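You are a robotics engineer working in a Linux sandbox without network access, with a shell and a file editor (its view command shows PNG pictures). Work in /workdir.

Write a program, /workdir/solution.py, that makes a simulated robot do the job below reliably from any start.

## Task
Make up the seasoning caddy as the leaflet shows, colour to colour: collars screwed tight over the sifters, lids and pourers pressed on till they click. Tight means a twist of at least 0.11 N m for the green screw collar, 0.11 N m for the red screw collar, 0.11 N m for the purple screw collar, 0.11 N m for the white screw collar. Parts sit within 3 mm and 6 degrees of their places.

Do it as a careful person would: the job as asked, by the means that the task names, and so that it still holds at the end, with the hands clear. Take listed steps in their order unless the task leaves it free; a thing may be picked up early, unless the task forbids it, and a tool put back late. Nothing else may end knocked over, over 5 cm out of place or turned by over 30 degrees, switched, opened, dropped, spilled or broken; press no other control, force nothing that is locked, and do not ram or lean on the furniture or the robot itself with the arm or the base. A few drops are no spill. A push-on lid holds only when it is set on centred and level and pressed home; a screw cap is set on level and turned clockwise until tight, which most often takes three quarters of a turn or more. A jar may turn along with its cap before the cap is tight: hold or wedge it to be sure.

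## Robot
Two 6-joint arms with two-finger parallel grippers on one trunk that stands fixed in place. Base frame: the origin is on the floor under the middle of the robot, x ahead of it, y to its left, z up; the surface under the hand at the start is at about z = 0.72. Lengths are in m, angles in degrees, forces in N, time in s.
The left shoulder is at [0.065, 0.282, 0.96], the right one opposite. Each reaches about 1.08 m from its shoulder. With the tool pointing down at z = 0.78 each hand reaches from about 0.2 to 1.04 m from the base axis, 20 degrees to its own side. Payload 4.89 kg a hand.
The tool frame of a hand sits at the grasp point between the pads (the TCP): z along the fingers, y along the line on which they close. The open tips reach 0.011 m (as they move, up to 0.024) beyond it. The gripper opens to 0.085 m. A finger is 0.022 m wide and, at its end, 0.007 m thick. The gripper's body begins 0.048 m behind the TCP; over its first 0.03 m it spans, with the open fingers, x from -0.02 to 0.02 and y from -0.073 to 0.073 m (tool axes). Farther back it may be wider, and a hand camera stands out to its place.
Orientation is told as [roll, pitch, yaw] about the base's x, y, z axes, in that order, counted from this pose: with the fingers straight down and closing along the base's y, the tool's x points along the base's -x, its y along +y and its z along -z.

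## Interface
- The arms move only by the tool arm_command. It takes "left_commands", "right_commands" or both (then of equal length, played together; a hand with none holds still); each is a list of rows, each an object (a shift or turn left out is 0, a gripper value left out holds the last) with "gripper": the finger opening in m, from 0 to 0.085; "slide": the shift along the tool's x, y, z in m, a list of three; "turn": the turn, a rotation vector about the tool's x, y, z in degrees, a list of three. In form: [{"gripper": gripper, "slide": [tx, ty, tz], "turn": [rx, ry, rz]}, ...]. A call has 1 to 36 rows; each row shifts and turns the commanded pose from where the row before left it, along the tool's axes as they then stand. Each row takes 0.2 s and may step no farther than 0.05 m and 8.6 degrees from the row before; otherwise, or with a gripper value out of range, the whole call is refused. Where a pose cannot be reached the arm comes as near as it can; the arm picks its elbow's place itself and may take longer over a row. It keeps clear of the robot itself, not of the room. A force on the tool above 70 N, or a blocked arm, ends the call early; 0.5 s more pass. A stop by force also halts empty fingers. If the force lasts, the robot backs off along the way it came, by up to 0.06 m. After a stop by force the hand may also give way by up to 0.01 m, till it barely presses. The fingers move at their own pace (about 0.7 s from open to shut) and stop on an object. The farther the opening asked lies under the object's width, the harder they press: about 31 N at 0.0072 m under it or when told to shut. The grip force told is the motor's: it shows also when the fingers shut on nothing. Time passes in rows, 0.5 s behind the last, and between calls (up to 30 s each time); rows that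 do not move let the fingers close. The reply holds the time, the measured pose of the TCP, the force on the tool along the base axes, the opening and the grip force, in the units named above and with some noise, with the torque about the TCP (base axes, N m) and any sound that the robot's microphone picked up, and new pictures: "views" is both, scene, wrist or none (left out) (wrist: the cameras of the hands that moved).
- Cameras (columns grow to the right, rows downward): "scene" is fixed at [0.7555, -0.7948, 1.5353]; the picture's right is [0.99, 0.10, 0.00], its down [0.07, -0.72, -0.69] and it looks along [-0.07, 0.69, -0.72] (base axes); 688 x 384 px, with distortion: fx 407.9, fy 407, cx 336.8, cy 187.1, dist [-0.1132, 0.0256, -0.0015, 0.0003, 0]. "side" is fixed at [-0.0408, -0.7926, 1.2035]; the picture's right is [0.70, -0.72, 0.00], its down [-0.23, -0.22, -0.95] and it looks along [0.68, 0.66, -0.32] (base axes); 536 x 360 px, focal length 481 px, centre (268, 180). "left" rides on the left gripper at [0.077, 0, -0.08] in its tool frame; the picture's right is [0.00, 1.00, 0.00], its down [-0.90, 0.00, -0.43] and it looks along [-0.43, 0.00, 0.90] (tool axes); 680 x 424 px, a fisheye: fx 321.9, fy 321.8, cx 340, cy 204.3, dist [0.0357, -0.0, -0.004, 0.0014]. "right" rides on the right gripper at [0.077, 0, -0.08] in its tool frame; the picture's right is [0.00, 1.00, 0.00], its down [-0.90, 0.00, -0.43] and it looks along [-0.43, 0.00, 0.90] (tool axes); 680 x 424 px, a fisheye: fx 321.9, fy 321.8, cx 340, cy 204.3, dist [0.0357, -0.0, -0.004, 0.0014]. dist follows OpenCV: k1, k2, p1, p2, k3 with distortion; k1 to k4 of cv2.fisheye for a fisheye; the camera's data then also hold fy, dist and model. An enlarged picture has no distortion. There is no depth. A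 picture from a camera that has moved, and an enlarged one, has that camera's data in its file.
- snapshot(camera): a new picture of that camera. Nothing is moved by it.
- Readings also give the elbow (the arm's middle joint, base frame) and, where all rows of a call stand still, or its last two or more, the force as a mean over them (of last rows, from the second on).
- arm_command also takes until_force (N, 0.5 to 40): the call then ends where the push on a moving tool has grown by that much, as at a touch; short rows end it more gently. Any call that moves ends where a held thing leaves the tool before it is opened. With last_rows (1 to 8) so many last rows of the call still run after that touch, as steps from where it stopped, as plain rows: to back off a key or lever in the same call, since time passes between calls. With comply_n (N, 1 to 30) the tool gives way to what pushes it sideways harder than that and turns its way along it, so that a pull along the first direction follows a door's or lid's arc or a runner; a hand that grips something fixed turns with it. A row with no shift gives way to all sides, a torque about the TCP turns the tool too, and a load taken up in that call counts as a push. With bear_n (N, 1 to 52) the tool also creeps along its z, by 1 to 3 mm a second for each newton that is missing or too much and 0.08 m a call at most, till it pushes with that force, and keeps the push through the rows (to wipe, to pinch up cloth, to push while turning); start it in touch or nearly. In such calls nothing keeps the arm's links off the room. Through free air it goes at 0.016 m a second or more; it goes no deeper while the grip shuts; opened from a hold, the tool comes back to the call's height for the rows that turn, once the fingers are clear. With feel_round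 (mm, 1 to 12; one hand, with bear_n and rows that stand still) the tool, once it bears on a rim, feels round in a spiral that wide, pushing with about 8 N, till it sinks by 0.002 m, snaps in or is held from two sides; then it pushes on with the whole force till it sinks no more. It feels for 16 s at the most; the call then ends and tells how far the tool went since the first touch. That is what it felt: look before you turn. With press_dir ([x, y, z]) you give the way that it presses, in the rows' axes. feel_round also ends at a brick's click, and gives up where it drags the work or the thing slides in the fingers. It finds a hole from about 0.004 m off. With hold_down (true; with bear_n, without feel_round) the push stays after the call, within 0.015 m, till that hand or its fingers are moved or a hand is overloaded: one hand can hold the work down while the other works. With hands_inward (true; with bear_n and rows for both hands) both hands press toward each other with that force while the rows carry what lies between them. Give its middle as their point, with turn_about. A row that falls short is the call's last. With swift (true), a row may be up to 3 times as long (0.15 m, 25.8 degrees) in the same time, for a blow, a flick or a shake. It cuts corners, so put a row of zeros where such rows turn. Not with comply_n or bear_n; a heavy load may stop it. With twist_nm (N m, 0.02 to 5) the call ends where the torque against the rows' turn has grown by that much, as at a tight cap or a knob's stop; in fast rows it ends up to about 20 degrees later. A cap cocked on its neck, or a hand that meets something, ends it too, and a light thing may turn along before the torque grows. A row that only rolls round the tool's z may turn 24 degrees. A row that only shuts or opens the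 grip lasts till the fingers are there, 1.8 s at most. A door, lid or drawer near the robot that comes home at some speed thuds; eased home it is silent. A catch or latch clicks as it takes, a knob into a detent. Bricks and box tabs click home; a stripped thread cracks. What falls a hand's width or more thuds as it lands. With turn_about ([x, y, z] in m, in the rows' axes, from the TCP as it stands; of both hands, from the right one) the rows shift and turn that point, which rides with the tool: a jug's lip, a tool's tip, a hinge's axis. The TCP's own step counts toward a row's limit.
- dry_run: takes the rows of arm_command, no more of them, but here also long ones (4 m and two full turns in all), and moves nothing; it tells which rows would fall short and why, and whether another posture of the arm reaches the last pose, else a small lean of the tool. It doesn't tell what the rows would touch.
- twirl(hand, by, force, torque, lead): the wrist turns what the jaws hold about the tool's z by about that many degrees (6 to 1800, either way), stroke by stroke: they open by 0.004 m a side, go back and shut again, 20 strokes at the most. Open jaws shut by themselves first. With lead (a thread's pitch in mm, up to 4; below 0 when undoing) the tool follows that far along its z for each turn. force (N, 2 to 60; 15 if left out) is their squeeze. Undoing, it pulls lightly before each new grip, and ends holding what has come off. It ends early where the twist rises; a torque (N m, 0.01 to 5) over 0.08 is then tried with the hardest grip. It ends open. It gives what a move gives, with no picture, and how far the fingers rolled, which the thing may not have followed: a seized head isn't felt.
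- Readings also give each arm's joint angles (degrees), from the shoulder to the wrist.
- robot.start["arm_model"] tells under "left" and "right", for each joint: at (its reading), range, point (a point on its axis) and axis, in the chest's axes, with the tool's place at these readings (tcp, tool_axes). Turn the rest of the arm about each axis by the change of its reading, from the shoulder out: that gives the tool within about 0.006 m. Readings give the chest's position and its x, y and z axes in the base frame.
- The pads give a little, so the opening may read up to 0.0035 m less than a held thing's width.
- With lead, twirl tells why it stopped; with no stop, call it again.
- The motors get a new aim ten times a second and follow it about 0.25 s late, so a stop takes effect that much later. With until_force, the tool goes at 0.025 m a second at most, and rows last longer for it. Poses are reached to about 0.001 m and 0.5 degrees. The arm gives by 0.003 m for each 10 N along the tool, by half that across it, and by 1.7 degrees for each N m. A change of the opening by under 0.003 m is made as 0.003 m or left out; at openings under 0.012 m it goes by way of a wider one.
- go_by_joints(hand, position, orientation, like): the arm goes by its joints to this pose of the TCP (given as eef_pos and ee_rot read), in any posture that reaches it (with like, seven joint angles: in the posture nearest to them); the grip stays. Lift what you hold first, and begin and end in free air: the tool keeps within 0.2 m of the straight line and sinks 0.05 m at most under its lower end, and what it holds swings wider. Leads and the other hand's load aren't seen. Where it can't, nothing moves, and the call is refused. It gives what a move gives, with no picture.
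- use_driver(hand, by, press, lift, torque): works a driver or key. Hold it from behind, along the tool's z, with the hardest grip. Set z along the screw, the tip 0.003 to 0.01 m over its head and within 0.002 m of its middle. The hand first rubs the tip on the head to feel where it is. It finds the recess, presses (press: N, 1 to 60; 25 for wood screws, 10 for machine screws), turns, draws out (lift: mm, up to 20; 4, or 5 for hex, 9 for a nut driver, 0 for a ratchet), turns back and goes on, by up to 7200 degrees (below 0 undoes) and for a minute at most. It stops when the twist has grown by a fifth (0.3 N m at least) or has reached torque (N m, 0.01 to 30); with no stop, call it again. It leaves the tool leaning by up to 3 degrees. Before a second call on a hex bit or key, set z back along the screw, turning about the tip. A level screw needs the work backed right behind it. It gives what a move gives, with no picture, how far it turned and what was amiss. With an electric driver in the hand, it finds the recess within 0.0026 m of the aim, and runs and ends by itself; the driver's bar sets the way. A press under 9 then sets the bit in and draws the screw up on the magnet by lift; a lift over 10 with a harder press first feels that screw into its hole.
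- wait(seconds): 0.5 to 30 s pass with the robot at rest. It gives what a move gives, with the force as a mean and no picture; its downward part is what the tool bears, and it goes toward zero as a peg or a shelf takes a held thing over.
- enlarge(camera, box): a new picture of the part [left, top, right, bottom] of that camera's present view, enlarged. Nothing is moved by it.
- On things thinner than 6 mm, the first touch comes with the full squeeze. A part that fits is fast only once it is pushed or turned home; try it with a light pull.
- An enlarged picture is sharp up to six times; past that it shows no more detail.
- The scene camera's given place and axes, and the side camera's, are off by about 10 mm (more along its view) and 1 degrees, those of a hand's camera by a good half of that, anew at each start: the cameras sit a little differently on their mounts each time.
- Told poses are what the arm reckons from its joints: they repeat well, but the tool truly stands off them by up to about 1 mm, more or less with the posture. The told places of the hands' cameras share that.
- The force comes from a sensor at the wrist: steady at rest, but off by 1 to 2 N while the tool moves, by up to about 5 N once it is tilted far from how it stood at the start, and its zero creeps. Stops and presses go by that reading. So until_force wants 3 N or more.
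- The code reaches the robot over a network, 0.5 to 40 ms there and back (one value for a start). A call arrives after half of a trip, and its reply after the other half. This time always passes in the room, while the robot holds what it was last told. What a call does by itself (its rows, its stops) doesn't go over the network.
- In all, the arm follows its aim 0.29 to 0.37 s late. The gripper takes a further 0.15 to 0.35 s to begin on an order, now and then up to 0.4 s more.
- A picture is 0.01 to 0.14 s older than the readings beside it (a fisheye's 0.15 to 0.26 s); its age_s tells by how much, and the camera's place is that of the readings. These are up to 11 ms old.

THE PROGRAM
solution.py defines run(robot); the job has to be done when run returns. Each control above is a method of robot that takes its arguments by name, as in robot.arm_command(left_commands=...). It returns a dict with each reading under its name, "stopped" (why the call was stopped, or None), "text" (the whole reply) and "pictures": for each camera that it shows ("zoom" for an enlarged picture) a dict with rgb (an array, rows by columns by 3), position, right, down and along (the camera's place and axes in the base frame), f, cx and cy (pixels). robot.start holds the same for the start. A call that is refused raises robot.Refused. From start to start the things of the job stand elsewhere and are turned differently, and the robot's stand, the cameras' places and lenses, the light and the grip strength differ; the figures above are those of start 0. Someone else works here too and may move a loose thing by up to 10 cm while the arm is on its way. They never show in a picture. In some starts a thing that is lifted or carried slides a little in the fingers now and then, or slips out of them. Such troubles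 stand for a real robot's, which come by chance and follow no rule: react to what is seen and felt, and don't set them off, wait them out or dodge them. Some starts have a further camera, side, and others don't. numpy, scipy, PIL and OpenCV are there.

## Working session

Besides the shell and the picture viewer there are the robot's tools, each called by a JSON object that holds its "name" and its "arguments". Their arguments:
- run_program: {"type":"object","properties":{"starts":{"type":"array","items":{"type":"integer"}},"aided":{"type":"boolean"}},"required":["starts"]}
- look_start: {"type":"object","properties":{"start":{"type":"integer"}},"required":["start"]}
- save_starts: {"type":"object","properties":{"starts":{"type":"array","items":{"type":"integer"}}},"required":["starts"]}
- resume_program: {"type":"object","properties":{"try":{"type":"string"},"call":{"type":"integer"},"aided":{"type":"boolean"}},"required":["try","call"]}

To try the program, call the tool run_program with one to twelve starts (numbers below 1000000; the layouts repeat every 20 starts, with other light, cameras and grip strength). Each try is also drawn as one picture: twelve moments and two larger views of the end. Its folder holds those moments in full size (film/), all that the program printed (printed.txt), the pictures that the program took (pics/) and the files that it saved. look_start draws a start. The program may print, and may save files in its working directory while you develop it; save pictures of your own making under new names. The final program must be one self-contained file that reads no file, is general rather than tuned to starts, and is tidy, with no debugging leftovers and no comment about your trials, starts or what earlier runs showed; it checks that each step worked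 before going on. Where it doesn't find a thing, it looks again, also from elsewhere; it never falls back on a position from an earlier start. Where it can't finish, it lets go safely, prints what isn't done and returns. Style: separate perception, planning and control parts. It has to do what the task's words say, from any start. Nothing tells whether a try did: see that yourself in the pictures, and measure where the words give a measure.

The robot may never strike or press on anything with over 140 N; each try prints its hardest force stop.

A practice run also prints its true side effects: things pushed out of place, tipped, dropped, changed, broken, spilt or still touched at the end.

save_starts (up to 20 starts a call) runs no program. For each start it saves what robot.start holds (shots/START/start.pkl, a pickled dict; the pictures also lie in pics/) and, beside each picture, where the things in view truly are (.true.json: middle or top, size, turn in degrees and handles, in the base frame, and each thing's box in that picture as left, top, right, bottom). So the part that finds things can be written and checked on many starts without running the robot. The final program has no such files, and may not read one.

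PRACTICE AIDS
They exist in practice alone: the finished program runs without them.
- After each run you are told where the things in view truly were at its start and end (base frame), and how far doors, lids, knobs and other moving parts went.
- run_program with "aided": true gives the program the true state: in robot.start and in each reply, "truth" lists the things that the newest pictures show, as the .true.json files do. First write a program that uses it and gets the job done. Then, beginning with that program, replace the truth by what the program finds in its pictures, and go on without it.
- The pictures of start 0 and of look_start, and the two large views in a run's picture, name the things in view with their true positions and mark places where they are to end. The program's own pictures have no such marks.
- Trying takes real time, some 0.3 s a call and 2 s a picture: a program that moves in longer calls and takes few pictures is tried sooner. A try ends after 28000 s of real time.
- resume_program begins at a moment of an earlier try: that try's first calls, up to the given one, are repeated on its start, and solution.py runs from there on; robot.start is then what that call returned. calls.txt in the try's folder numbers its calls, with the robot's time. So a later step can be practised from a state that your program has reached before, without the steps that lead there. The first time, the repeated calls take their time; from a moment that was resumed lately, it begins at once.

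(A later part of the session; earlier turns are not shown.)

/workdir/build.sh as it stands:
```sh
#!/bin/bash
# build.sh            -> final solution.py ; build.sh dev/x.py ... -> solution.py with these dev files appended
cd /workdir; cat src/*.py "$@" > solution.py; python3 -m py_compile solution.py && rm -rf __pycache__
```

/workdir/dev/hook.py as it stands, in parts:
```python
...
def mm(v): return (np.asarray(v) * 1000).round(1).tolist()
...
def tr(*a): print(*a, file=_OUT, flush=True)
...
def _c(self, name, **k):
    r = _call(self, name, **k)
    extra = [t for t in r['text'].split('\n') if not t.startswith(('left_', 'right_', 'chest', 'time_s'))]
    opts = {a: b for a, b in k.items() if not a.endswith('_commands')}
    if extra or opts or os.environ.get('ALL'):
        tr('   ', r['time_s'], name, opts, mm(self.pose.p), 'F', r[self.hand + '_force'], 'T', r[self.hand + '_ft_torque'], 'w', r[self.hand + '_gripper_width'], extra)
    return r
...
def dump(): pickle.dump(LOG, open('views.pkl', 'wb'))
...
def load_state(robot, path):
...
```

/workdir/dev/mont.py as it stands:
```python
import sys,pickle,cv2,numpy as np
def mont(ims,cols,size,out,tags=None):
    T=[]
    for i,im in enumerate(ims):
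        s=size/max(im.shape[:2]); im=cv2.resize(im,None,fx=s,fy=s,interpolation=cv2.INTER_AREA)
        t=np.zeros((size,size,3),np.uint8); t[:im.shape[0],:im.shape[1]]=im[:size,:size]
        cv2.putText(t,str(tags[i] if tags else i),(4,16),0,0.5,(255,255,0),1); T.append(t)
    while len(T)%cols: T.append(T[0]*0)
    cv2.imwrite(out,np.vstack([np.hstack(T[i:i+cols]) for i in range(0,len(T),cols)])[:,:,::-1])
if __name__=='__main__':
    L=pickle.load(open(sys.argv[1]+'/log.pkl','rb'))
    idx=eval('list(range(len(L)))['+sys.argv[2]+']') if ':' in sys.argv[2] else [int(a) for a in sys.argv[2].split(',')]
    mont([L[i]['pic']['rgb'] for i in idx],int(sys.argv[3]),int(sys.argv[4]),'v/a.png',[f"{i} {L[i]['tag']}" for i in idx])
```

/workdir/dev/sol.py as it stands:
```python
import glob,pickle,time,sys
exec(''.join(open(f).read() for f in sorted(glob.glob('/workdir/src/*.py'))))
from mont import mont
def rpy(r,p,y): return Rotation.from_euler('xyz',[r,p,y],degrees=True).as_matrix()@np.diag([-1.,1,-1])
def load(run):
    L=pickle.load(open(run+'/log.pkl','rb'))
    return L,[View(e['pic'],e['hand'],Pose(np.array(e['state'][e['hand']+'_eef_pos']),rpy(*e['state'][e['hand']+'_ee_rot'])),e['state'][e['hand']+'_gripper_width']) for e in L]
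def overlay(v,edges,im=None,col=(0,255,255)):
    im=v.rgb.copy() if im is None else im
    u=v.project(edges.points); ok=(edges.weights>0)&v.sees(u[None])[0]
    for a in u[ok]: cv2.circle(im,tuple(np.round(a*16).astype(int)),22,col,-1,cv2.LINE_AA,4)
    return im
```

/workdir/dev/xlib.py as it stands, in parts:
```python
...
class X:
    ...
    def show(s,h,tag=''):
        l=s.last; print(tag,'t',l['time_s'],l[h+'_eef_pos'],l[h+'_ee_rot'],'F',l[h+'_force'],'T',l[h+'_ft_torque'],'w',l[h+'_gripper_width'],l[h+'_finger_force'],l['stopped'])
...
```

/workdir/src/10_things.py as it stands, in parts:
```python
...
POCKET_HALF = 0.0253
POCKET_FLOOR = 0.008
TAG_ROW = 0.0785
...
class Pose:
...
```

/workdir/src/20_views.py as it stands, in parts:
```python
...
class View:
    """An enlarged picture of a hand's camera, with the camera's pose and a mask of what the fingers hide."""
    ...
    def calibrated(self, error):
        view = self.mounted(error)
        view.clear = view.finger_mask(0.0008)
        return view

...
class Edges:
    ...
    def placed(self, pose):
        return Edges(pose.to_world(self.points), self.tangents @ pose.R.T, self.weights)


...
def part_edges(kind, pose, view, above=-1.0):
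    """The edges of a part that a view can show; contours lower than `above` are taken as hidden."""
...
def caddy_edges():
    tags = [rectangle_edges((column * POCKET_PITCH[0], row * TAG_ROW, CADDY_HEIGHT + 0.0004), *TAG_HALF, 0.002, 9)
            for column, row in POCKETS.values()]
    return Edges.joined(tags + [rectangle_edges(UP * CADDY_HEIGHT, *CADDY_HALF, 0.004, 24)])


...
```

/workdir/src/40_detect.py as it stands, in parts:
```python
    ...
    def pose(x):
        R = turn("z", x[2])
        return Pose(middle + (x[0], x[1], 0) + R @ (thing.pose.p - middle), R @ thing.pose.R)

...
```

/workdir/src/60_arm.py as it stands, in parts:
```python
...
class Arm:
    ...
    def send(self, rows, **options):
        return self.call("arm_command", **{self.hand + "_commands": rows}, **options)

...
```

```bash
cd /workdir; cut -c1-260 runs/007_start0/trace.txt
cat > dev/show.py <<'E'
# show.py RUN idx cols size [raw]: pictures of a run with the fitted edges
from sol import *
def views(run):
    L=pickle.load(open(run+'/views.pkl','rb')); 
    def get(i):
        e=L[i]; R=e['told'][1]
        pic=dict(rgb=cv2.imdecode(e['jpg'],1),f=e['f'],cx=e['c'][0],cy=e['c'][1],position=e['told'][0],right=R[:,0],down=R[:,1],along=R[:,2])
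        v=View(pic,e['hand'],Pose(*e['tool']),e['opening'])
        return v if e['err'] is None else v.calibrated(e['err'])
    return L,get
if __name__=='__main__':
    L,get=views(sys.argv[1])
    idx=eval('list(range(len(L)))['+sys.argv[2]+']') if ':' in sys.argv[2] else [int(a) for a in sys.argv[2].split(',')]
    ims=[]
    for i in idx:
        v=get(i); im=v.rgb.copy()
        if len(sys.argv)<6:
            for kind,p,R in L[i].get('fit',[]):
                im=overlay(v,caddy_edges().placed(Pose(p,R)) if kind=='caddy' else part_edges(kind,Pose(p,R),v),im)
        ims.append(im)
    mont(ims,int(sys.argv[3]),int(sys.argv[4]),'v/a.png',[f"{i} {L[i]['tag']}" for i in idx])
E
PYTHONPATH=dev python3 dev/show.py runs/007_start0 21:27 3 480
```

```text
    1.9 arm_command {} [705.9, 310.6, 1080.3] F [-0.6, -0.3, -0.2] T [0.04, -0.09, -0.02] w 0.0853 ["left joints allow a turn about the tool's z of: [170.0, -170.0]"]
    5.8 arm_command {} [379.5, 640.2, 1079.8] F [0.3, -0.1, 0.1] T [0.02, 0.03, 0.01] w 0.0853 ["left joints allow a turn about the tool's z of: [120.0, -230.0]"]
    9.0 arm_command {} [419.9, -499.9, 1079.6] F [0.4, 0.8, -0.5] T [-0.1, 0.06, -0.01] w 0.0853 ["right joints allow a turn about the tool's z of: [200.0, -140.0]"]
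    11.2 arm_command {} [590.4, -499.7, 1079.6] F [-0.3, -0.1, -0.2] T [0.01, -0.02, 0.0] w 0.0853 ["right joints allow a turn about the tool's z of: [190.0, -150.0]"]
    13.3 arm_command {} [759.9, -500.3, 1080.3] F [-0.1, 0.6, -0.7] T [-0.09, 0.0, 0.01] w 0.0853 ["right joints allow a turn about the tool's z of: [190.0, -150.0]"]
    15.6 arm_command {} [760.1, -300.4, 1079.8] F [0.4, -0.1, -0.2] T [0.01, 0.05, 0.01] w 0.0853 ["right joints allow a turn about the tool's z of: [170.0, -170.0]"]
    17.8 arm_command {} [589.3, -300.4, 1079.6] F [0.7, 0.5, -0.8] T [-0.06, 0.13, 0.0] w 0.0853 ["right joints allow a turn about the tool's z of: [170.0, -170.0]"]
    19.9 arm_command {} [420.2, -299.4, 1080.4] F [1.2, 0.0, -0.1] T [0.01, 0.18, 0.01] w 0.0853 ["right joints allow a turn about the tool's z of: [170.0, -170.0]"]
    22.2 arm_command {} [419.6, -99.9, 1079.9] F [0.1, -0.3, -0.7] T [0.04, 0.02, 0.01] w 0.0853 ["right joints allow a turn about the tool's z of: [150.0, -200.0]"]
    24.4 arm_command {} [590.8, -100.2, 1079.6] F [-0.6, -0.3, -0.7] T [0.04, -0.08, 0.0] w 0.0853 ["right joints allow a turn about the tool's z of: [150.0, -190.0]"]
    26.5 arm_command {} [759.0, -100.1, 1080.6] F [0.1, 0.3, -1.1] T [-0.04, 0.03, -0.01] w 0.0853 ["right joints allow a turn about the tool's z of: [160.0, -190.0]"]
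    31.4 arm_command {} [420.6, -600.1, 1080.3] F [0.4, 0.0, -0.2] T [0.01, 0.07, 0.0] w 0.0853 ["right joints allow a turn about the tool's z of: [220.0, -130.0]"]
    34.7 arm_command {} [419.7, 279.8, 1079.7] F [-0.8, 0.8, -0.2] T [-0.12, -0.1, -0.01] w 0.0853 ["left joints allow a turn about the tool's z of: [170.0, -170.0]"]
    36.8 arm_command {} [590.2, 279.6, 1079.7] F [-1.0, 0.5, 0.0] T [-0.07, -0.14, -0.01] w 0.0853 ["left joints allow a turn about the tool's z of: [170.0, -170.0]"]
    39.0 arm_command {} [760.3, 280.1, 1079.5] F [-0.9, 0.1, -0.3] T [0.0, -0.12, -0.01] w 0.0853 ["left joints allow a turn about the tool's z of: [170.0, -170.0]"]
    41.3 arm_command {} [759.3, 89.4, 1079.8] F [-0.3, 0.5, -0.3] T [-0.07, -0.03, 0.0] w 0.0853 ["left joints allow a turn about the tool's z of: [190.0, -160.0]"]
    43.4 arm_command {} [590.6, 90.5, 1080.2] F [0.4, -0.3, -0.2] T [0.05, 0.06, -0.01] w 0.0853 ["left joints allow a turn about the tool's z of: [190.0, -150.0]"]
    45.6 arm_command {} [419.4, 90.3, 1080.3] F [0.2, -0.2, 0.0] T [0.03, 0.03, 0.0] w 0.0853 ["left joints allow a turn about the tool's z of: [200.0, -140.0]"]
    52.6 arm_command {} [644.7, -70.3, 1018.7] F [-1.2, 0.5, 0.6] T [-0.08, -0.17, -0.01] w 0.0853 ["left joints allow a turn about the tool's z of: [70.0, -270.0]"]
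    56.7 arm_command {} [590.7, -74.7, 1020.2] F [0.0, 0.0, 0.0] T [0.01, 0.0, 0.0] w 0.0853 ["left joints allow a turn about the tool's z of: [160.0, -180.0]"]
    60.9 arm_command {} [590.7, -128.2, 1019.9] F [-0.8, -0.1, 0.3] T [0.01, -0.1, 0.01] w 0.0853 ["left joints allow a turn about the tool's z of: [250.0, -90.0]"]
calibrate [1.7, 3.8, -5.9] [-0.69  0.23  0.37] [614.8, -100.9, 720.0] -90.0 q 0.92
    63.1 arm_command {} [590.3, -128.0, 1079.9] F [-0.2, 0.2, -0.4] T [-0.02, -0.02, -0.01] w 0.0853 ["left joints allow a turn about the tool's z of: [250.0, -90.0]"]
    69.1 arm_command {} [378.1, 638.6, 1080.5] F [-0.1, -0.6, 0.3] T [0.09, -0.03, 0.0] w 0.0853 ["left joints allow a turn about the tool's z of: [120.0, -230.0]"]
    73.6 arm_command {} [592.1, -68.2, 1020.4] F [0.0, -0.2, -0.6] T [0.02, 0.0, 0.0] w 0.0853 ["right joints allow a turn about the tool's z of: [90.0, -250.0]"]
    77.7 arm_command {} [580.1, -120.7, 1020.3] F [-0.1, 0.4, 0.0] T [-0.06, -0.02, 0.0] w 0.0853 ["right joints allow a turn about the tool's z of: [180.0, -160.0]"]
    81.9 arm_command {} [631.0, -136.7, 1019.8] F [0.2, 0.4, -0.4] T [-0.07, 0.03, 0.0] w 0.0853 ["right joints allow a turn about the tool's z of: [270.0, -70.0]"]
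calibrate [5.8, 3.3, -4.0] [ 0.58 -0.13 -0.63] [617.0, -100.5, 720.0] -90.05 q 0.87
[('sifter', 1.4), ('purple lid', 1.32), ('green lid', 1.26), ('sifter', 1.26), ('red jar', 1.2), ('green jar', 1.18), ('red lid', 1.16), ('sifter', 1.15), ('white lid', 1.15), ('yellow cruet', 1.15), ('sifter', 1.1), ('green collar', 1.09), ('red collar', 1.07
STATE s0 81.9
choose 6.542149782180786
    96.0 arm_command {} [630.9, -136.7, 1019.8] F [0.1, 0.2, -0.5] T [-0.03, 0.01, -0.01] w 0.0564 ["right joints allow a turn about the tool's z of: [270.0, -70.0]"]
    101.7 arm_command {} [771.3, -82.2, 885.8] F [0.3, 0.4, -0.6] T [-0.06, 0.05, 0.01] w 0.0564 ["right joints allow a turn about the tool's z of: [140.0, -200.0]"]
    102.7 arm_command {} [771.1, -82.1, 861.4] F [0.3, 0.2, -0.6] T [-0.03, 0.05, 0.0] w 0.056 ["right joints allow a turn about the tool's z of: [140.0, -200.0]"]
 pic 21 table white jar [770.7, -82.2, 720.0] d [-0.5, 0.1] 0.1 q 0.7
    103.9 arm_command {} [771.2, -82.1, 840.4] F [0.3, -0.2, 0.0] T [0.02, 0.05, 0.0] w 0.056 ["right joints allow a turn about the tool's z of: [140.0, -200.0]"]
    105.0 arm_command {} [770.4, -82.1, 841.4] F [0.6, -0.7, -0.6] T [0.09, 0.07, 0.0] w 0.0564 ["right joints allow a turn about the tool's z of: [140.0, -200.0]"]
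    106.0 arm_command {} [770.2, -82.0, 840.5] F [-0.3, -0.9, -0.4] T [0.12, -0.04, 0.0] w 0.056 ["right joints allow a turn about the tool's z of: [140.0, -200.0]"]
    109.9 arm_command {'until_force': 5} [771.1, -82.2, 782.4] F [-0.3, -0.4, -0.6] T [0.05, -0.04, 0.0] w 0.056 ["right joints allow a turn about the tool's z of: [140.0, -200.0]"]
 pic 22 table white jar [771.3, -82.1, 720.0] d [0.6, 0.1] 0.1 q 0.7
    111.1 arm_command {} [770.9, -82.2, 781.0] F [-0.3, -0.3, -0.4] T [0.04, -0.04, 0.0] w 0.0564 ["right joints allow a turn about the tool's z of: [140.0, -200.0]"]
    112.1 arm_command {} [771.9, -82.3, 782.2] F [-0.4, 0.1, -0.4] T [-0.01, -0.06, -0.01] w 0.0564 ["right joints allow a turn about the tool's z of: [140.0, -200.0]"]
    113.2 arm_command {} [770.8, -81.3, 781.2] F [-0.1, -0.3, -0.9] T [0.03, 0.0, 0.01] w 0.056 ["right joints allow a turn about the tool's z of: [140.0, -200.0]"]
    114.7 arm_command {} [770.9, -81.4, 781.3] F [0.1, -0.4, -0.3] T [-0.01, 0.02, 0.01] w 0.048 ["right joints allow a turn about the tool's z of: [140.0, -200.0]"]
    115.8 arm_command {} [771.0, -81.5, 795.8] F [-0.3, 0.1, -2.3] T [-0.01, -0.04, -0.01] w 0.048 ["right joints allow a turn about the tool's z of: [140.0, -200.0]"]
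 pic 23 hand white jar [-0.5, 0.3, 60.9] d [0.1, 0.3, -0.4] [0.1, -0.2, -0.3] q 0.64 w 0.048
    118.0 arm_command {} [771.0, -81.5, 926.9] F [-0.2, -0.1, -2.5] T [0.01, -0.04, 0.0] w 0.048 ["right joints allow a turn about the tool's z of: [140.0, -200.0]"]
    120.4 arm_command {} [657.4, -182.6, 935.9] F [0.1, 0.2, -1.7] T [-0.03, 0.03, 0.0] w 0.048 ["right joints allow a turn about the tool's z of: [160.0, -180.0]"]
    121.5 arm_command {} [658.3, -183.5, 935.5] F [0.2, 0.0, -2.3] T [0.01, 0.03, 0.0] w 0.048 ["right joints allow a turn about the tool's z of: [160.0, -180.0]"]
 pic 24 caddy [616.7, -100.0] d [-0.3, 0.5] -0.0 q 0.96
    123.0 arm_command {} [656.8, -182.5, 846.9] F [0.1, -0.6, -1.8] T [0.08, 0.01, 0.01] w 0.048 ["right joints allow a turn about the tool's z of: [160.0, -180.0]"]
 pic 25 hand white jar [-0.6, 0.0, 61.0] d [-0.2, -0.3, 0.1] [-0.1, -0.1, 0.1] q 0.64 w 0.048
    124.1 arm_command {} [657.2, -182.8, 823.2] F [-0.5, 0.0, -1.4] T [-0.01, -0.07, 0.0] w 0.048 ["right joints allow a turn about the tool's z of: [160.0, -180.0]"]
    125.2 arm_command {} [657.3, -182.8, 823.3] F [-0.2, 0.2, -1.3] T [-0.04, -0.03, 0.0] w 0.048 ["right joints allow a turn about the tool's z of: [160.0, -180.0]"]
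    126.3 arm_command {} [657.2, -181.5, 823.1] F [-0.8, -0.5, -1.8] T [0.07, -0.11, 0.0] w 0.048 ["right joints allow a turn about the tool's z of: [160.0, -180.0]"]
aim [657.2, -182.3, 789.0] at [657.2, -181.5, 823.1]
    128.9 arm_command {'until_force': 6} [657.2, -182.0, 791.4] F [-0.6, -0.3, 0.9] T [-0.02, -0.07, 0.0] w 0.048 ["right joints allow a turn about the tool's z of: [160.0, -180.0]", "stopped in row 11 (right hand): the force on the tool changed by as much as 
foot [657.6, -181.7, 730.4]
    130.4 arm_command {} [657.2, -182.0, 791.4] F [0.0, -0.6, -0.2] T [0.08, 0.01, 0.0] w 0.0564 ["right joints allow a turn about the tool's z of: [160.0, -180.0]"]
    132.3 arm_command {} [657.3, -181.8, 871.2] F [0.7, -0.3, -0.9] T [0.04, 0.1, 0.0] w 0.0564 ["right joints allow a turn about the tool's z of: [160.0, -180.0]"]
 pic 26 top white jar [657.2, -181.7, 730.4] d [-0.4, -0.0, 0.0] q 0.87
choose 0.2713968753814697
    133.5 arm_command {} [657.4, -181.8, 871.1] F [0.7, -0.1, -0.9] T [0.01, 0.1, -0.01] w 0.0564 ["right joints allow a turn about the tool's z of: [160.0, -180.0]"]
    134.6 arm_command {} [657.3, -181.9, 885.4] F [-0.5, -0.5, -0.6] T [0.07, -0.07, 0.0] w 0.0564 ["right joints allow a turn about the tool's z of: [160.0, -180.0]"]
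    136.2 arm_command {} [775.5, -209.1, 884.9] F [-0.5, -0.1, -0.6] T [0.0, -0.06, 0.0] w 0.0564 ["right joints allow a turn about the tool's z of: [160.0, -190.0]"]
    137.3 arm_command {} [774.9, -209.5, 861.3] F [0.4, -0.2, -0.2] T [0.02, 0.07, 0.01] w 0.0564 ["right joints allow a turn about the tool's z of: [160.0, -190.0]"]
 pic 27 table purple jar [775.0, -208.4, 720.0] d [-0.2, 0.3] -0.2 q 0.78
    138.4 arm_command {} [774.8, -207.5, 840.4] F [-0.3, -0.7, -0.6] T [0.09, -0.04, 0.02] w 0.0564 ["right joints allow a turn about the tool's z of: [160.0, -190.0]"]
    139.5 arm_command {} [774.8, -208.2, 841.6] F [0.1, 0.0, -0.9] T [-0.02, 0.03, 0.0] w 0.0564 ["right joints allow a turn about the tool's z of: [160.0, -190.0]"]
    140.6 arm_command {} [775.9, -208.0, 840.4] F [-0.2, -0.2, -0.2] T [0.02, -0.02, 0.0] w 0.0564 ["right joints allow a turn about the tool's z of: [160.0, -190.0]"]
    144.5 arm_command {'until_force': 5} [774.5, -208.4, 782.2] F [0.1, 0.3, -0.7] T [-0.05, 0.02, 0.01] w 0.0564 ["right joints allow a turn about the tool's z of: [160.0, -190.0]"]
 pic 28 table purple jar [775.8, -208.2, 720.0] d [0.8, 0.2] -0.1 q 0.67
    145.6 arm_command {} [775.2, -208.2, 781.3] F [-0.3, -0.5, -0.3] T [0.07, -0.04, 0.01] w 0.0564 ["right joints allow a turn about the tool's z of: [160.0, -190.0]"]
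    146.7 arm_command {} [776.6, -208.1, 782.3] F [0.2, -0.4, -0.6] T [0.04, 0.03, 0.0] w 0.0564 ["right joints allow a turn about the tool's z of: [160.0, -190.0]"]
    147.8 arm_command {} [775.4, -208.2, 781.2] F [0.8, -0.4, -0.7] T [0.05, 0.1, 0.01] w 0.0564 ["right joints allow a turn about the tool's z of: [160.0, -190.0]"]
    149.2 arm_command {} [775.3, -208.1, 781.3] F [0.1, -0.1, 0.4] T [0.1, 0.05, 0.02] w 0.048 ["right joints allow a turn about the tool's z of: [160.0, -190.0]"]
    150.9 arm_command {} [775.5, -208.4, 795.7] F [1.0, 0.2, -2.9] T [-0.04, 0.14, 0.0] w 0.048 ["right joints allow a turn about the tool's z of: [160.0, -190.0]"]
 pic 29 hand purple jar [0.2, 0.4, 60.9] d [0.3, 0.4, -0.4] [0.1, -0.2, -0.1] q 0.7 w 0.048
    153.2 arm_command {} [775.8, -208.5, 926.8] F [0.2, -0.3, -2.0] T [0.03, 0.04, 0.0] w 0.048 ["right joints allow a turn about the tool's z of: [160.0, -190.0]"]
    156.3 arm_command {} [659.2, -17.9, 935.7] F [0.2, 0.2, -2.0] T [-0.03, 0.03, 0.0] w 0.048 ["right joints allow a turn about the tool's z of: [150.0, -190.0]"]
    157.3 arm_command {} [657.6, -19.0, 936.1] F [0.2, -0.3, -2.8] T [0.02, 0.02, 0.0] w 0.048 ["right joints allow a turn about the tool's z of: [150.0, -190.0]"]
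 pic 30 caddy [617.2, -101.0] d [0.5, -1.0] -0.0 q 0.96
    158.9 arm_command {} [658.1, -19.0, 846.4] F [0.5, 0.1, -1.7] T [-0.02, 0.06, 0.01] w 0.048 ["right joints allow a turn about the tool's z of: [150.0, -190.0]"]
 pic 31 hand purple jar [-0.0, -0.3, 61.2] d [-0.3, -0.7, 0.3] [0.1, -0.1, -0.0] q 0.63 w 0.048
    160.0 arm_command {} [658.3, -19.0, 823.7] F [0.1, -0.1, -2.1] T [0.0, 0.02, 0.01] w 0.048 ["right joints allow a turn about the tool's z of: [150.0, -190.0]"]
    161.1 arm_command {} [658.5, -19.1, 823.2] F [0.5, -0.4, -2.4] T [0.03, 0.06, 0.01] w 0.048 ["right joints allow a turn about the tool's z of: [150.0, -190.0]"]
    162.2 arm_command {} [658.4, -19.2, 822.8] F [0.3, 0.2, -1.6] T [-0.04, 0.05, 0.01] w 0.048 ["right joints allow a turn about the tool's z of: [150.0, -190.0]"]
aim [658.2, -19.1, 789.2] at [658.4, -19.2, 822.8]
    164.9 arm_command {'until_force': 6} [658.2, -18.6, 791.3] F [-0.5, -0.3, 0.6] T [-0.01, 0.06, 0.01] w 0.048 ["right joints allow a turn about the tool's z of: [150.0, -190.0]", "stopped in row 11 (right hand): the force on the tool changed by as much as w
foot [658.5, -18.8, 730.1]
    166.4 arm_command {} [658.3, -19.8, 791.6] F [0.2, -0.5, 0.1] T [0.06, 0.04, 0.02] w 0.0564 ["right joints allow a turn about the tool's z of: [150.0, -190.0]"]
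    168.3 arm_command {} [658.2, -19.7, 871.3] F [0.0, 0.0, -1.2] T [-0.02, 0.01, 0.0] w 0.0564 ["right joints allow a turn about the tool's z of: [150.0, -190.0]"]
 pic 32 top purple jar [658.1, -19.4, 730.1] d [-0.4, -0.6, 0.0] q 0.92
choose 0.30077385902404785
    169.5 arm_command {} [658.3, -19.7, 871.1] F [0.2, 0.3, -1.3] T [-0.05, 0.03, -0.01] w 0.0564 ["right joints allow a turn about the tool's z of: [150.0, -190.0]"]
    170.6 arm_command {} [658.3, -19.8, 884.7] F [0.0, 0.1, -1.1] T [-0.03, 0.0, 0.0] w 0.0564 ["right joints allow a turn about the tool's z of: [150.0, -190.0]"]
    173.7 arm_command {} [754.6, -336.9, 885.3] F [0.8, 0.5, -0.4] T [-0.08, 0.12, 0.01] w 0.0564 ["right joints allow a turn about the tool's z of: [160.0, -190.0]"]
    174.7 arm_command {} [754.8, -336.9, 861.0] F [0.4, -0.3, -0.6] T [0.03, 0.07, 0.0] w 0.0564 ["right joints allow a turn about the tool's z of: [160.0, -190.0]"]
 pic 33 table red jar [755.3, -336.6, 720.0] d [-0.0, 0.1] -0.5 q 0.82
    175.9 arm_command {} [755.0, -336.6, 841.0] F [-0.3, 0.1, -0.3] T [-0.03, -0.04, 0.01] w 0.0564 ["right joints allow a turn about the tool's z of: [160.0, -190.0]"]
    177.0 arm_command {} [756.1, -336.7, 841.0] F [0.6, -0.2, -0.7] T [0.02, 0.1, 0.01] w 0.0564 ["right joints allow a turn about the tool's z of: [160.0, -190.0]"]
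    178.0 arm_command {} [755.0, -336.8, 841.2] F [0.9, -0.3, -0.2] T [0.03, 0.14, 0.0] w 0.0564 ["right joints allow a turn about the tool's z of: [160.0, -190.0]"]
    181.9 arm_command {'until_force': 5} [754.7, -336.7, 781.0] F [0.5, -0.1, -0.2] T [0.01, 0.08, 0.0] w 0.0564 ["right joints allow a turn about the tool's z of: [160.0, -190.0]"]
 pic 34 table red jar [756.2, -336.4, 720.0] d [0.9, 0.2] -0.2 q 0.66
    183.1 arm_command {} [756.5, -336.0, 781.4] F [0.4, -0.2, -0.5] T [0.01, 0.06, 0.0] w 0.0564 ["right joints allow a turn about the tool's z of: [160.0, -190.0]"]
    184.1 arm_command {} [756.7, -337.1, 781.4] F [0.5, 0.0, -0.7] T [-0.02, 0.08, 0.0] w 0.0564 ["right joints allow a turn about the tool's z of: [160.0, -190.0]"]
    185.2 arm_command {} [755.6, -335.8, 781.3] F [0.8, -0.2, -0.3] T [0.02, 0.12, 0.0] w 0.0564 ["right joints allow a turn about the tool's z of: [160.0, -190.0]"]
    186.7 arm_command {} [755.5, -335.8, 781.5] F [0.0, -0.2, -0.6] T [-0.06, 0.05, 0.0] w 0.048 ["right joints allow a turn about the tool's z of: [160.0, -190.0]"]
    187.8 arm_command {} [755.2, -335.8, 796.3] F [0.0, -0.6, -1.9] T [0.07, 0.0, -0.01] w 0.048 ["right joints allow a turn about the tool's z of: [160.0, -190.0]"]
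 pic 35 hand red jar [-0.8, 1.0, 61.2] d [0.1, 1.0, -0.3] [0.0, -0.2, 0.1] q 0.78 w 0.048
    190.0 arm_command {} [755.4, -336.1, 926.3] F [0.2, -0.6, -2.4] T [0.07, 0.04, -0.01] w 0.048 ["right joints allow a turn about the tool's z of: [160.0, -190.0]"]
    193.1 arm_command {} [575.6, -184.5, 937.2] F [1.2, -0.1, -2.0] T [0.0, 0.16, -0.01] w 0.048 ["right joints allow a turn about the tool's z of: [160.0, -180.0]"]
    194.1 arm_command {} [575.4, -183.6, 935.7] F [0.3, -0.3, -2.5] T [0.02, 0.04, 0.0] w 0.048 ["right joints allow a turn about the tool's z of: [160.0, -180.0]"]
 pic 36 caddy [617.0, -100.3] d [-0.3, 0.8] 0.1 q 0.96
    195.7 arm_command {} [575.9, -182.7, 847.7] F [0.9, 0.2, -1.7] T [-0.04, 0.13, 0.0] w 0.048 ["right joints allow a turn about the tool's z of: [160.0, -180.0]"]
 pic 37 hand red jar [-0.7, 0.7, 61.2] d [0.1, -0.2, -0.0] [-0.0, 0.1, -0.0] q 0.71 w 0.048
    196.8 arm_command {} [574.8, -182.3, 823.5] F [0.6, 0.4, -1.8] T [-0.07, 0.09, 0.01] w 0.048 ["right joints allow a turn about the tool's z of: [160.0, -180.0]"]
    197.9 arm_command {} [574.9, -182.3, 823.1] F [0.6, 0.5, -0.8] T [-0.09, 0.09, 0.01] w 0.048 ["right joints allow a turn about the tool's z of: [160.0, -180.0]"]
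    199.0 arm_command {} [575.9, -183.2, 823.1] F [0.2, -0.2, -2.3] T [0.01, 0.04, 0.01] w 0.048 ["right joints allow a turn about the tool's z of: [160.0, -180.0]"]
aim [575.4, -182.6, 789.2] at [575.9, -183.2, 823.1]
    201.6 arm_command {'until_force': 6} [576.3, -182.3, 791.6] F [-0.1, -0.4, 0.3] T [0.05, 0.05, 0.02] w 0.048 ["right joints allow a turn about the tool's z of: [160.0, -180.0]", "stopped in row 11 (right hand): the force on the tool changed by as much as w
foot [576.9, -182.1, 730.4]
    203.1 arm_command {} [576.3, -182.3, 791.5] F [0.4, -0.9, -0.4] T [0.12, 0.06, 0.01] w 0.0564 ["right joints allow a turn about the tool's z of: [160.0, -180.0]"]
    205.0 arm_command {} [575.8, -182.8, 871.3] F [0.6, 0.0, -1.0] T [-0.01, 0.08, -0.01] w 0.0564 ["right joints allow a turn about the tool's z of: [160.0, -180.0]"]
 pic 38 top red jar [575.9, -182.9, 730.4] d [-0.9, -0.8, 0.0] q 0.96
choose 0.2088005542755127
    206.2 arm_command {} [575.8, -182.8, 871.2] F [0.5, 0.0, -1.1] T [-0.02, 0.07, -0.01] w 0.0564 ["right joints allow a turn about the tool's z of: [160.0, -180.0]"]
    207.3 arm_command {} [575.7, -182.5, 885.7] F [0.3, -0.4, -1.3] T [0.04, 0.04, -0.01] w 0.0564 ["right joints allow a turn about the tool's z of: [160.0, -180.0]"]
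    208.9 arm_command {} [475.3, -220.2, 884.5] F [1.3, -0.6, -0.6] T [0.08, 0.21, -0.01] w 0.0564 ["right joints allow a turn about the tool's z of: [150.0, -200.0]"]
    210.0 arm_command {} [475.5, -220.1, 861.5] F [0.5, 0.0, -0.3] T [-0.02, 0.09, 0.01] w 0.0564 ["right joints allow a turn about the tool's z of: [150.0, -200.0]"]
 pic 39 table green jar [476.2, -220.2, 720.0] d [0.6, 0.2] 0.3 q 0.83
    211.2 arm_command {} [476.7, -219.8, 840.8] F [0.0, -0.4, -0.3] T [0.04, 0.01, 0.02] w 0.0564 ["right joints allow a turn about the tool's z of: [150.0, -200.0]"]
    212.2 arm_command {} [476.7, -219.9, 840.9] F [0.1, -0.2, -0.4] T [0.01, 0.03, 0.01] w 0.0564 ["right joints allow a turn about the tool's z of: [150.0, -200.0]"]
    213.3 arm_command {} [475.6, -221.1, 840.9] F [0.6, 0.0, -0.1] T [-0.01, 0.1, 0.01] w 0.0564 ["right joints allow a turn about the tool's z of: [150.0, -200.0]"]
    217.2 arm_command {'until_force': 5} [476.1, -219.2, 781.3] F [0.2, 0.0, 0.3] T [-0.02, 0.05, 0.01] w 0.0564 ["right joints allow a turn about the tool's z of: [150.0, -200.0]"]
 pic 40 table green jar [476.8, -220.6, 720.0] d [0.6, -0.4] -0.1 q 0.76
    218.3 arm_command {} [476.2, -220.3, 781.5] F [0.7, 0.2, -0.3] T [-0.06, 0.11, 0.01] w 0.0564 ["right joints allow a turn about the tool's z of: [150.0, -200.0]"]
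    219.4 arm_command {} [477.2, -221.3, 781.6] F [0.6, 0.6, -0.1] T [-0.1, 0.09, 0.01] w 0.0564 ["right joints allow a turn about the tool's z of: [150.0, -200.0]"]
    220.5 arm_command {} [477.0, -220.2, 781.5] F [0.5, -0.2, -0.6] T [0.01, 0.08, 0.02] w 0.0564 ["right joints allow a turn about the tool's z of: [150.0, -200.0]"]
    222.6 arm_command {} [477.0, -220.2, 781.5] F [0.6, -0.1, -0.4] T [0.01, 0.08, 0.0] w 0.048 ["right joints allow a turn about the tool's z of: [150.0, -200.0]"]
    223.7 arm_command {} [476.9, -220.4, 796.3] F [0.7, -0.3, -1.7] T [0.01, 0.1, 0.0] w 0.048 ["right joints allow a turn about the tool's z of: [150.0, -200.0]"]
 pic 41 hand green jar [0.2, 1.1, 61.2] d [-0.1, 1.1, -0.3] [0.1, -0.3, 0.1] q 0.85 w 0.048
    225.9 arm_command {} [476.7, -220.4, 926.1] F [-0.3, -0.3, -2.6] T [0.02, -0.04, 0.0] w 0.048 ["right joints allow a turn about the tool's z of: [150.0, -200.0]"]
    229.0 arm_command {} [577.1, -18.7, 936.0] F [0.5, -0.2, -1.9] T [0.01, 0.07, 0.0] w 0.048 ["right joints allow a turn about the tool's z of: [150.0, -200.0]"]
    230.1 arm_command {} [576.2, -19.7, 936.5] F [0.3, 0.1, -1.9] T [-0.03, 0.03, 0.0] w 0.048 ["right joints allow a turn about the tool's z of: [150.0, -200.0]"]
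 pic 42 caddy [616.7, -100.5] d [-0.2, -0.2] -0.0 q 0.93
    231.6 arm_command {} [577.0, -19.6, 847.0] F [0.2, 0.1, -1.5] T [-0.03, 0.04, 0.01] w 0.048 ["right joints allow a turn about the tool's z of: [150.0, -200.0]"]
 pic 43 hand green jar [0.2, 0.2, 61.3] d [0.1, -0.9, 0.1] [0.1, -0.0, -0.2] q 0.7 w 0.048
    232.7 arm_command {} [576.1, -17.9, 823.3] F [0.4, 0.6, -1.7] T [-0.1, 0.06, 0.01] w 0.048 ["right joints allow a turn about the tool's z of: [140.0, -200.0]"]
    233.8 arm_command {} [576.3, -18.8, 822.8] F [0.6, 0.6, -2.1] T [-0.11, 0.09, 0.01] w 0.048 ["right joints allow a turn about the tool's z of: [140.0, -200.0]"]
    234.9 arm_command {} [576.1, -17.8, 823.9] F [0.6, 0.0, -2.3] T [-0.03, 0.1, 0.01] w 0.048 ["right joints allow a turn about the tool's z of: [150.0, -200.0]"]
aim [576.2, -18.5, 789.3] at [576.1, -17.8, 823.9]
    237.6 arm_command {'until_force': 6} [576.0, -18.2, 791.6] F [-0.4, -0.6, -0.4] T [0.08, -0.06, 0.01] w 0.048 ["right joints allow a turn about the tool's z of: [150.0, -200.0]", "stopped in row 11 (right hand): the force on the tool changed by as much as 
foot [575.7, -18.3, 730.3]
    239.0 arm_command {} [576.1, -18.2, 791.6] F [0.0, -0.1, -0.7] T [-0.01, -0.01, 0.01] w 0.0564 ["right joints allow a turn about the tool's z of: [150.0, -200.0]"]
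    240.9 arm_command {} [575.2, -19.4, 871.3] F [-0.2, 0.2, -1.1] T [-0.05, -0.02, 0.0] w 0.0564 ["right joints allow a turn about the tool's z of: [150.0, -200.0]"]
 pic 44 top green jar [575.1, -18.4, 730.3] d [-0.6, -0.1, 0.0] q 0.94
  TRUE oregano jar [573.0, -18.0, 773.0] 90.0 0 [730.0, 816.0]
  TRUE chilli jar [574.0, -183.0, 773.0] 0.0 0 [730.0, 816.0]
  TRUE garlic jar [656.0, -19.0, 773.0] -90.0 0 [730.0, 816.0]
  TRUE parmesan jar [655.0, -182.0, 773.0] 0.0 0 [730.0, 816.0]
STATE s1 240.9Traceback (most recent call last):
  File "/workdir/dev/show.py", line 2, in <module>
    from sol import *
  File "/workdir/dev/sol.py", line 2, in <module>
    exec(''.join(open(f).read() for f in sorted(glob.glob('/workdir/src/*.py'))))
    ~~~~^^^^^^^^^^^^^^^^^^^^^^^^^^^^^^^^^^^^^^^^^^^^^^^^^^^^^^^^^^^^^^^^^^^^^^^^^
  File "<string>", line 11, in <module>
ModuleNotFoundError: No module named 'cv2'
```

View /workdir/v/a.png

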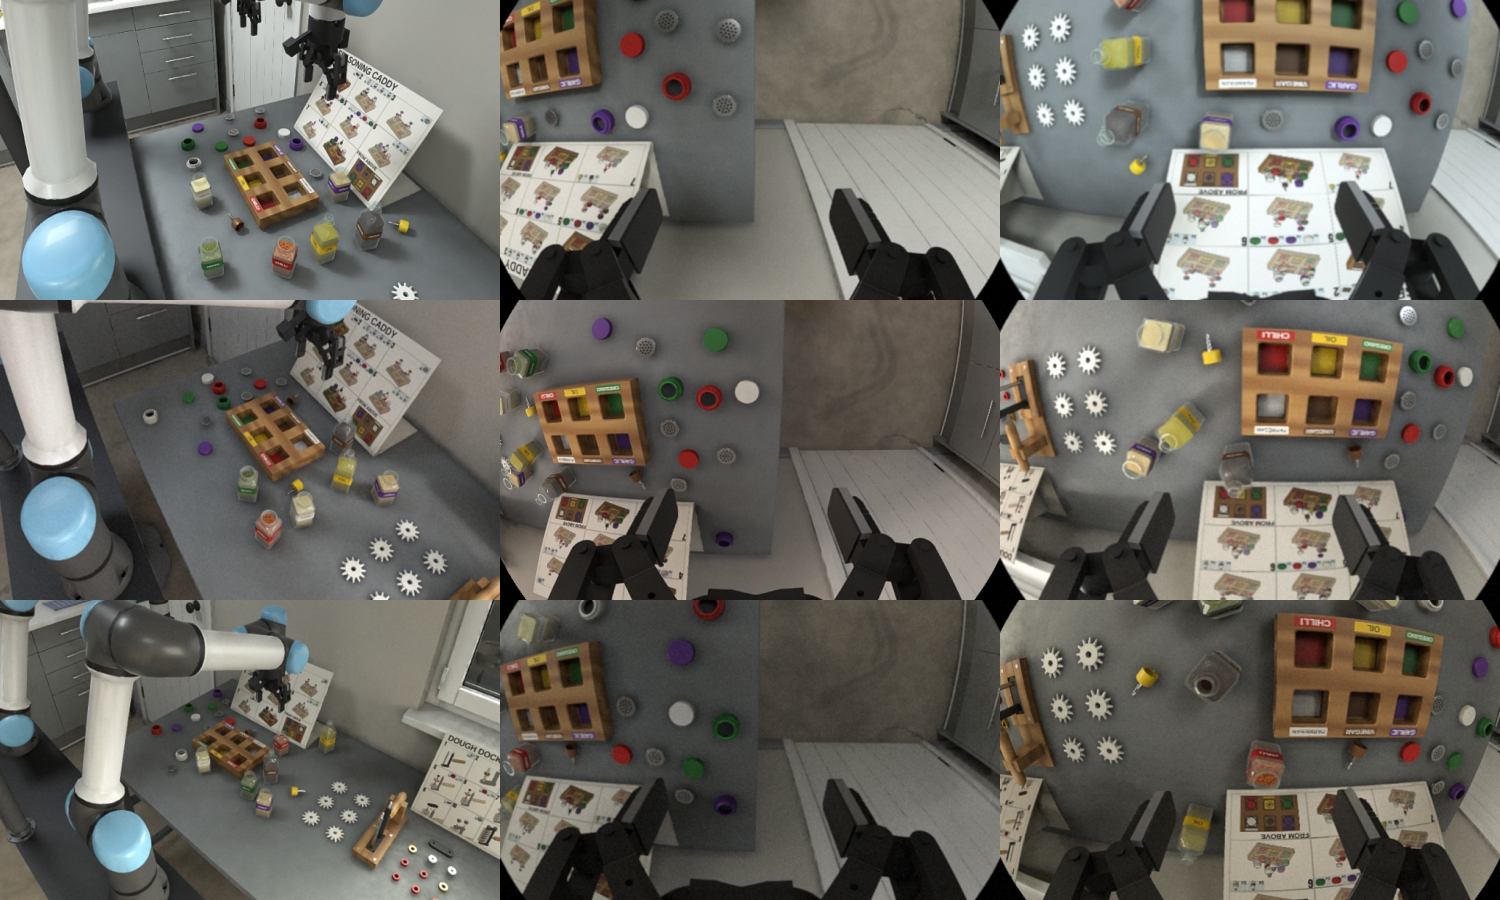

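```bash
cd /workdir; sed -i "s/if not t.startswith(('left_', 'right_', 'chest', 'time_s'))\]/if not t.startswith(('left_', 'right_', 'chest', 'time_s')) and 'joints allow' not in t]/; s/r\[self.hand + '_gripper_width'\], extra)/r[self.hand + '_gripper_width'], [e.replace('the force on the tool changed by as much as was asked','UF')[:300] for e in extra])/" dev/hook.py
sed -i 's/^POCKET_FLOOR = 0.008/POCKET_FLOOR = 0.010/' src/10_things.py
python3 dev/show.py runs/007_start0 21:27 3 440; tail -3 runs/007_start0/calls.txt | cut -c1-200
cat > dev/e6.py <<'E'
def run(robot):
    job=load_state(robot,'/workdir/runs/007_start0/s1.pkl'); arm=job.worker
    try:
        p0=arm.pose.p
        out=[]
        for i in range(5): arm.send([{}]); out.append(mm(arm.pose.p-p0))
        tr('zero',out); out=[]
        for i in range(12): arm.send([{'slide':[0.0002,0,0]},{}]); out.append(mm(arm.pose.R.T@(arm.pose.p-p0)))
        tr('x.2',out); out=[]
        for i in range(6):
            arm.send([{'slide':[0,0,-0.01]},{}]); arm.send([{'slide':[0,0,0.01]},{}]);  out.append(mm(arm.pose.R.T@(arm.pose.p-p0)))
        tr('updown',out); out=[]
        for i in range(6):
            arm.send([{'slide':[0,0,-0.01]},{}]); arm.send([{'slide':[0,0,0.001]}]*10+[{}]*3);  out.append(mm(arm.pose.R.T@(arm.pose.p-p0)))
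        tr('slow',out); out=[]
        for i in range(4):
            arm.send([{'slide':[0,0,-0.01]},{}]); arm.send([{'slide':[0,0,0.001]}]*10+[{}]*3,until_force=5);  out.append(mm(arm.pose.R.T@(arm.pose.p-p0)))
        tr('slow uf',out)
    except Exception: traceback.print_exc()
    dump()
E
./build.sh dev/hook.py dev/e6.py
```

```text
169 240.9 s arm_command
170 240.9 s enlarge
171 241.0 s snapshot
```

View /workdir/v/a.png

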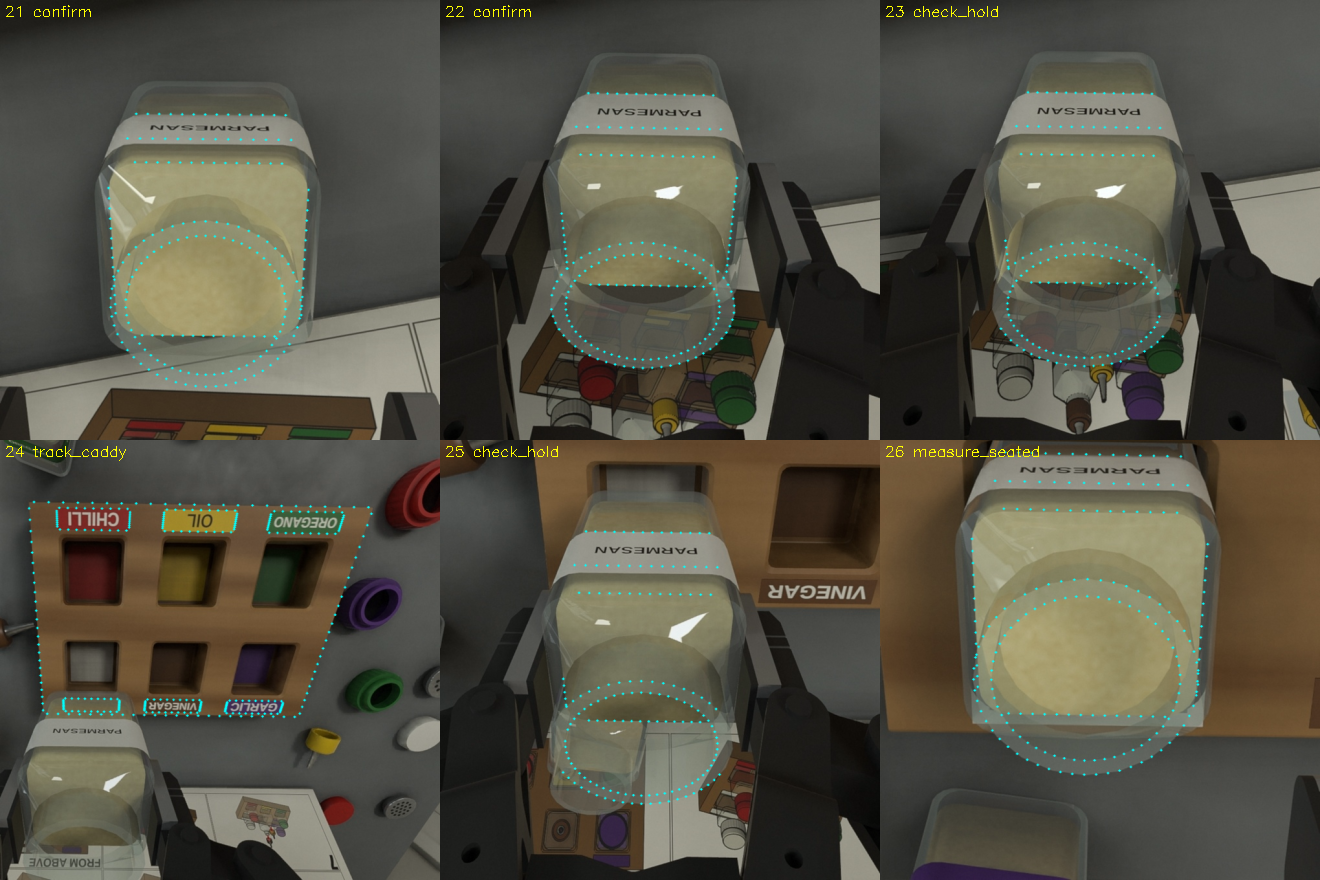

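{"name": "resume_program", "arguments": {"try": "007_start0", "call": 170, "aided": true}}

```text
start 0: the program ran to its end; ended at 316 s after 50 calls; force stops 0; side effects: none; picture: runs/008_start0/film.png
truly, at the start (base frame, m): oak caddy middle [0.615, -0.1, 0.739], turned -90.0 degrees; oregano jar middle [0.474, -0.22, 0.763], turned 74.0 degrees; steel sifter middle [0.673, 0.199, 0.725], turned -31.0 degrees; chilli jar middle [0.753, -0.336, 0.763], turned -19.0 degrees; steel sifter middle [0.442, -0.01, 0.725], turned -55.0 degrees; garlic jar middle [0.773, -0.208, 0.763], turned -98.0 degrees; steel sifter middle [0.853, 0.234, 0.725], turned 13.0 degrees; parmesan jar middle [0.769, -0.082, 0.763], turned -13.0 degrees; steel sifter middle [0.7, 0.275, 0.725], turned -127.0 degrees; oil cruet middle [0.651, -0.412, 0.783], turned 179.0 degrees; vinegar cruet middle [0.879, -0.443, 0.783], turned -153.0 degrees; green screw collar middle [0.686, 0.127, 0.731], turned 156.0 degrees; green shaker lid middle [0.481, 0.203, 0.725], turned -156.0 degrees; red screw collar middle [0.512, 0.094, 0.731], turned 78.0 degrees; red shaker lid middle [0.863, 0.153, 0.725], turned 10.0 degrees; purple screw collar middle [0.597, 0.083, 0.731], turned 55.0 degrees
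truly, at the end (base frame, m): oak caddy middle [0.615, -0.1, 0.739], turned -90.0 degrees; oregano jar middle [0.573, -0.018, 0.773], turned 90.0 degrees; steel sifter middle [0.673, 0.199, 0.725], turned -31.0 degrees; chilli jar middle [0.574, -0.183, 0.773], turned 0.0 degrees; steel sifter middle [0.442, -0.01, 0.725], turned -55.0 degrees; garlic jar middle [0.656, -0.019, 0.773], turned -90.0 degrees; steel sifter middle [0.853, 0.234, 0.725], turned 13.0 degrees; parmesan jar middle [0.655, -0.182, 0.773], turned 0.0 degrees; steel sifter middle [0.7, 0.275, 0.725], turned -127.0 degrees; oil cruet middle [0.651, -0.412, 0.783], turned 179.0 degrees; vinegar cruet middle [0.879, -0.443, 0.783], turned -153.0 degrees; green screw collar middle [0.686, 0.127, 0.731], turned 156.0 degrees; green shaker lid middle [0.481, 0.203, 0.725], turned -156.0 degrees; red screw collar middle [0.512, 0.094, 0.731], turned 78.0 degrees; red shaker lid middle [0.863, 0.153, 0.725], turned 10.0 degrees; purple screw collar middle [0.597, 0.083, 0.731], turned 55.0 degrees
```

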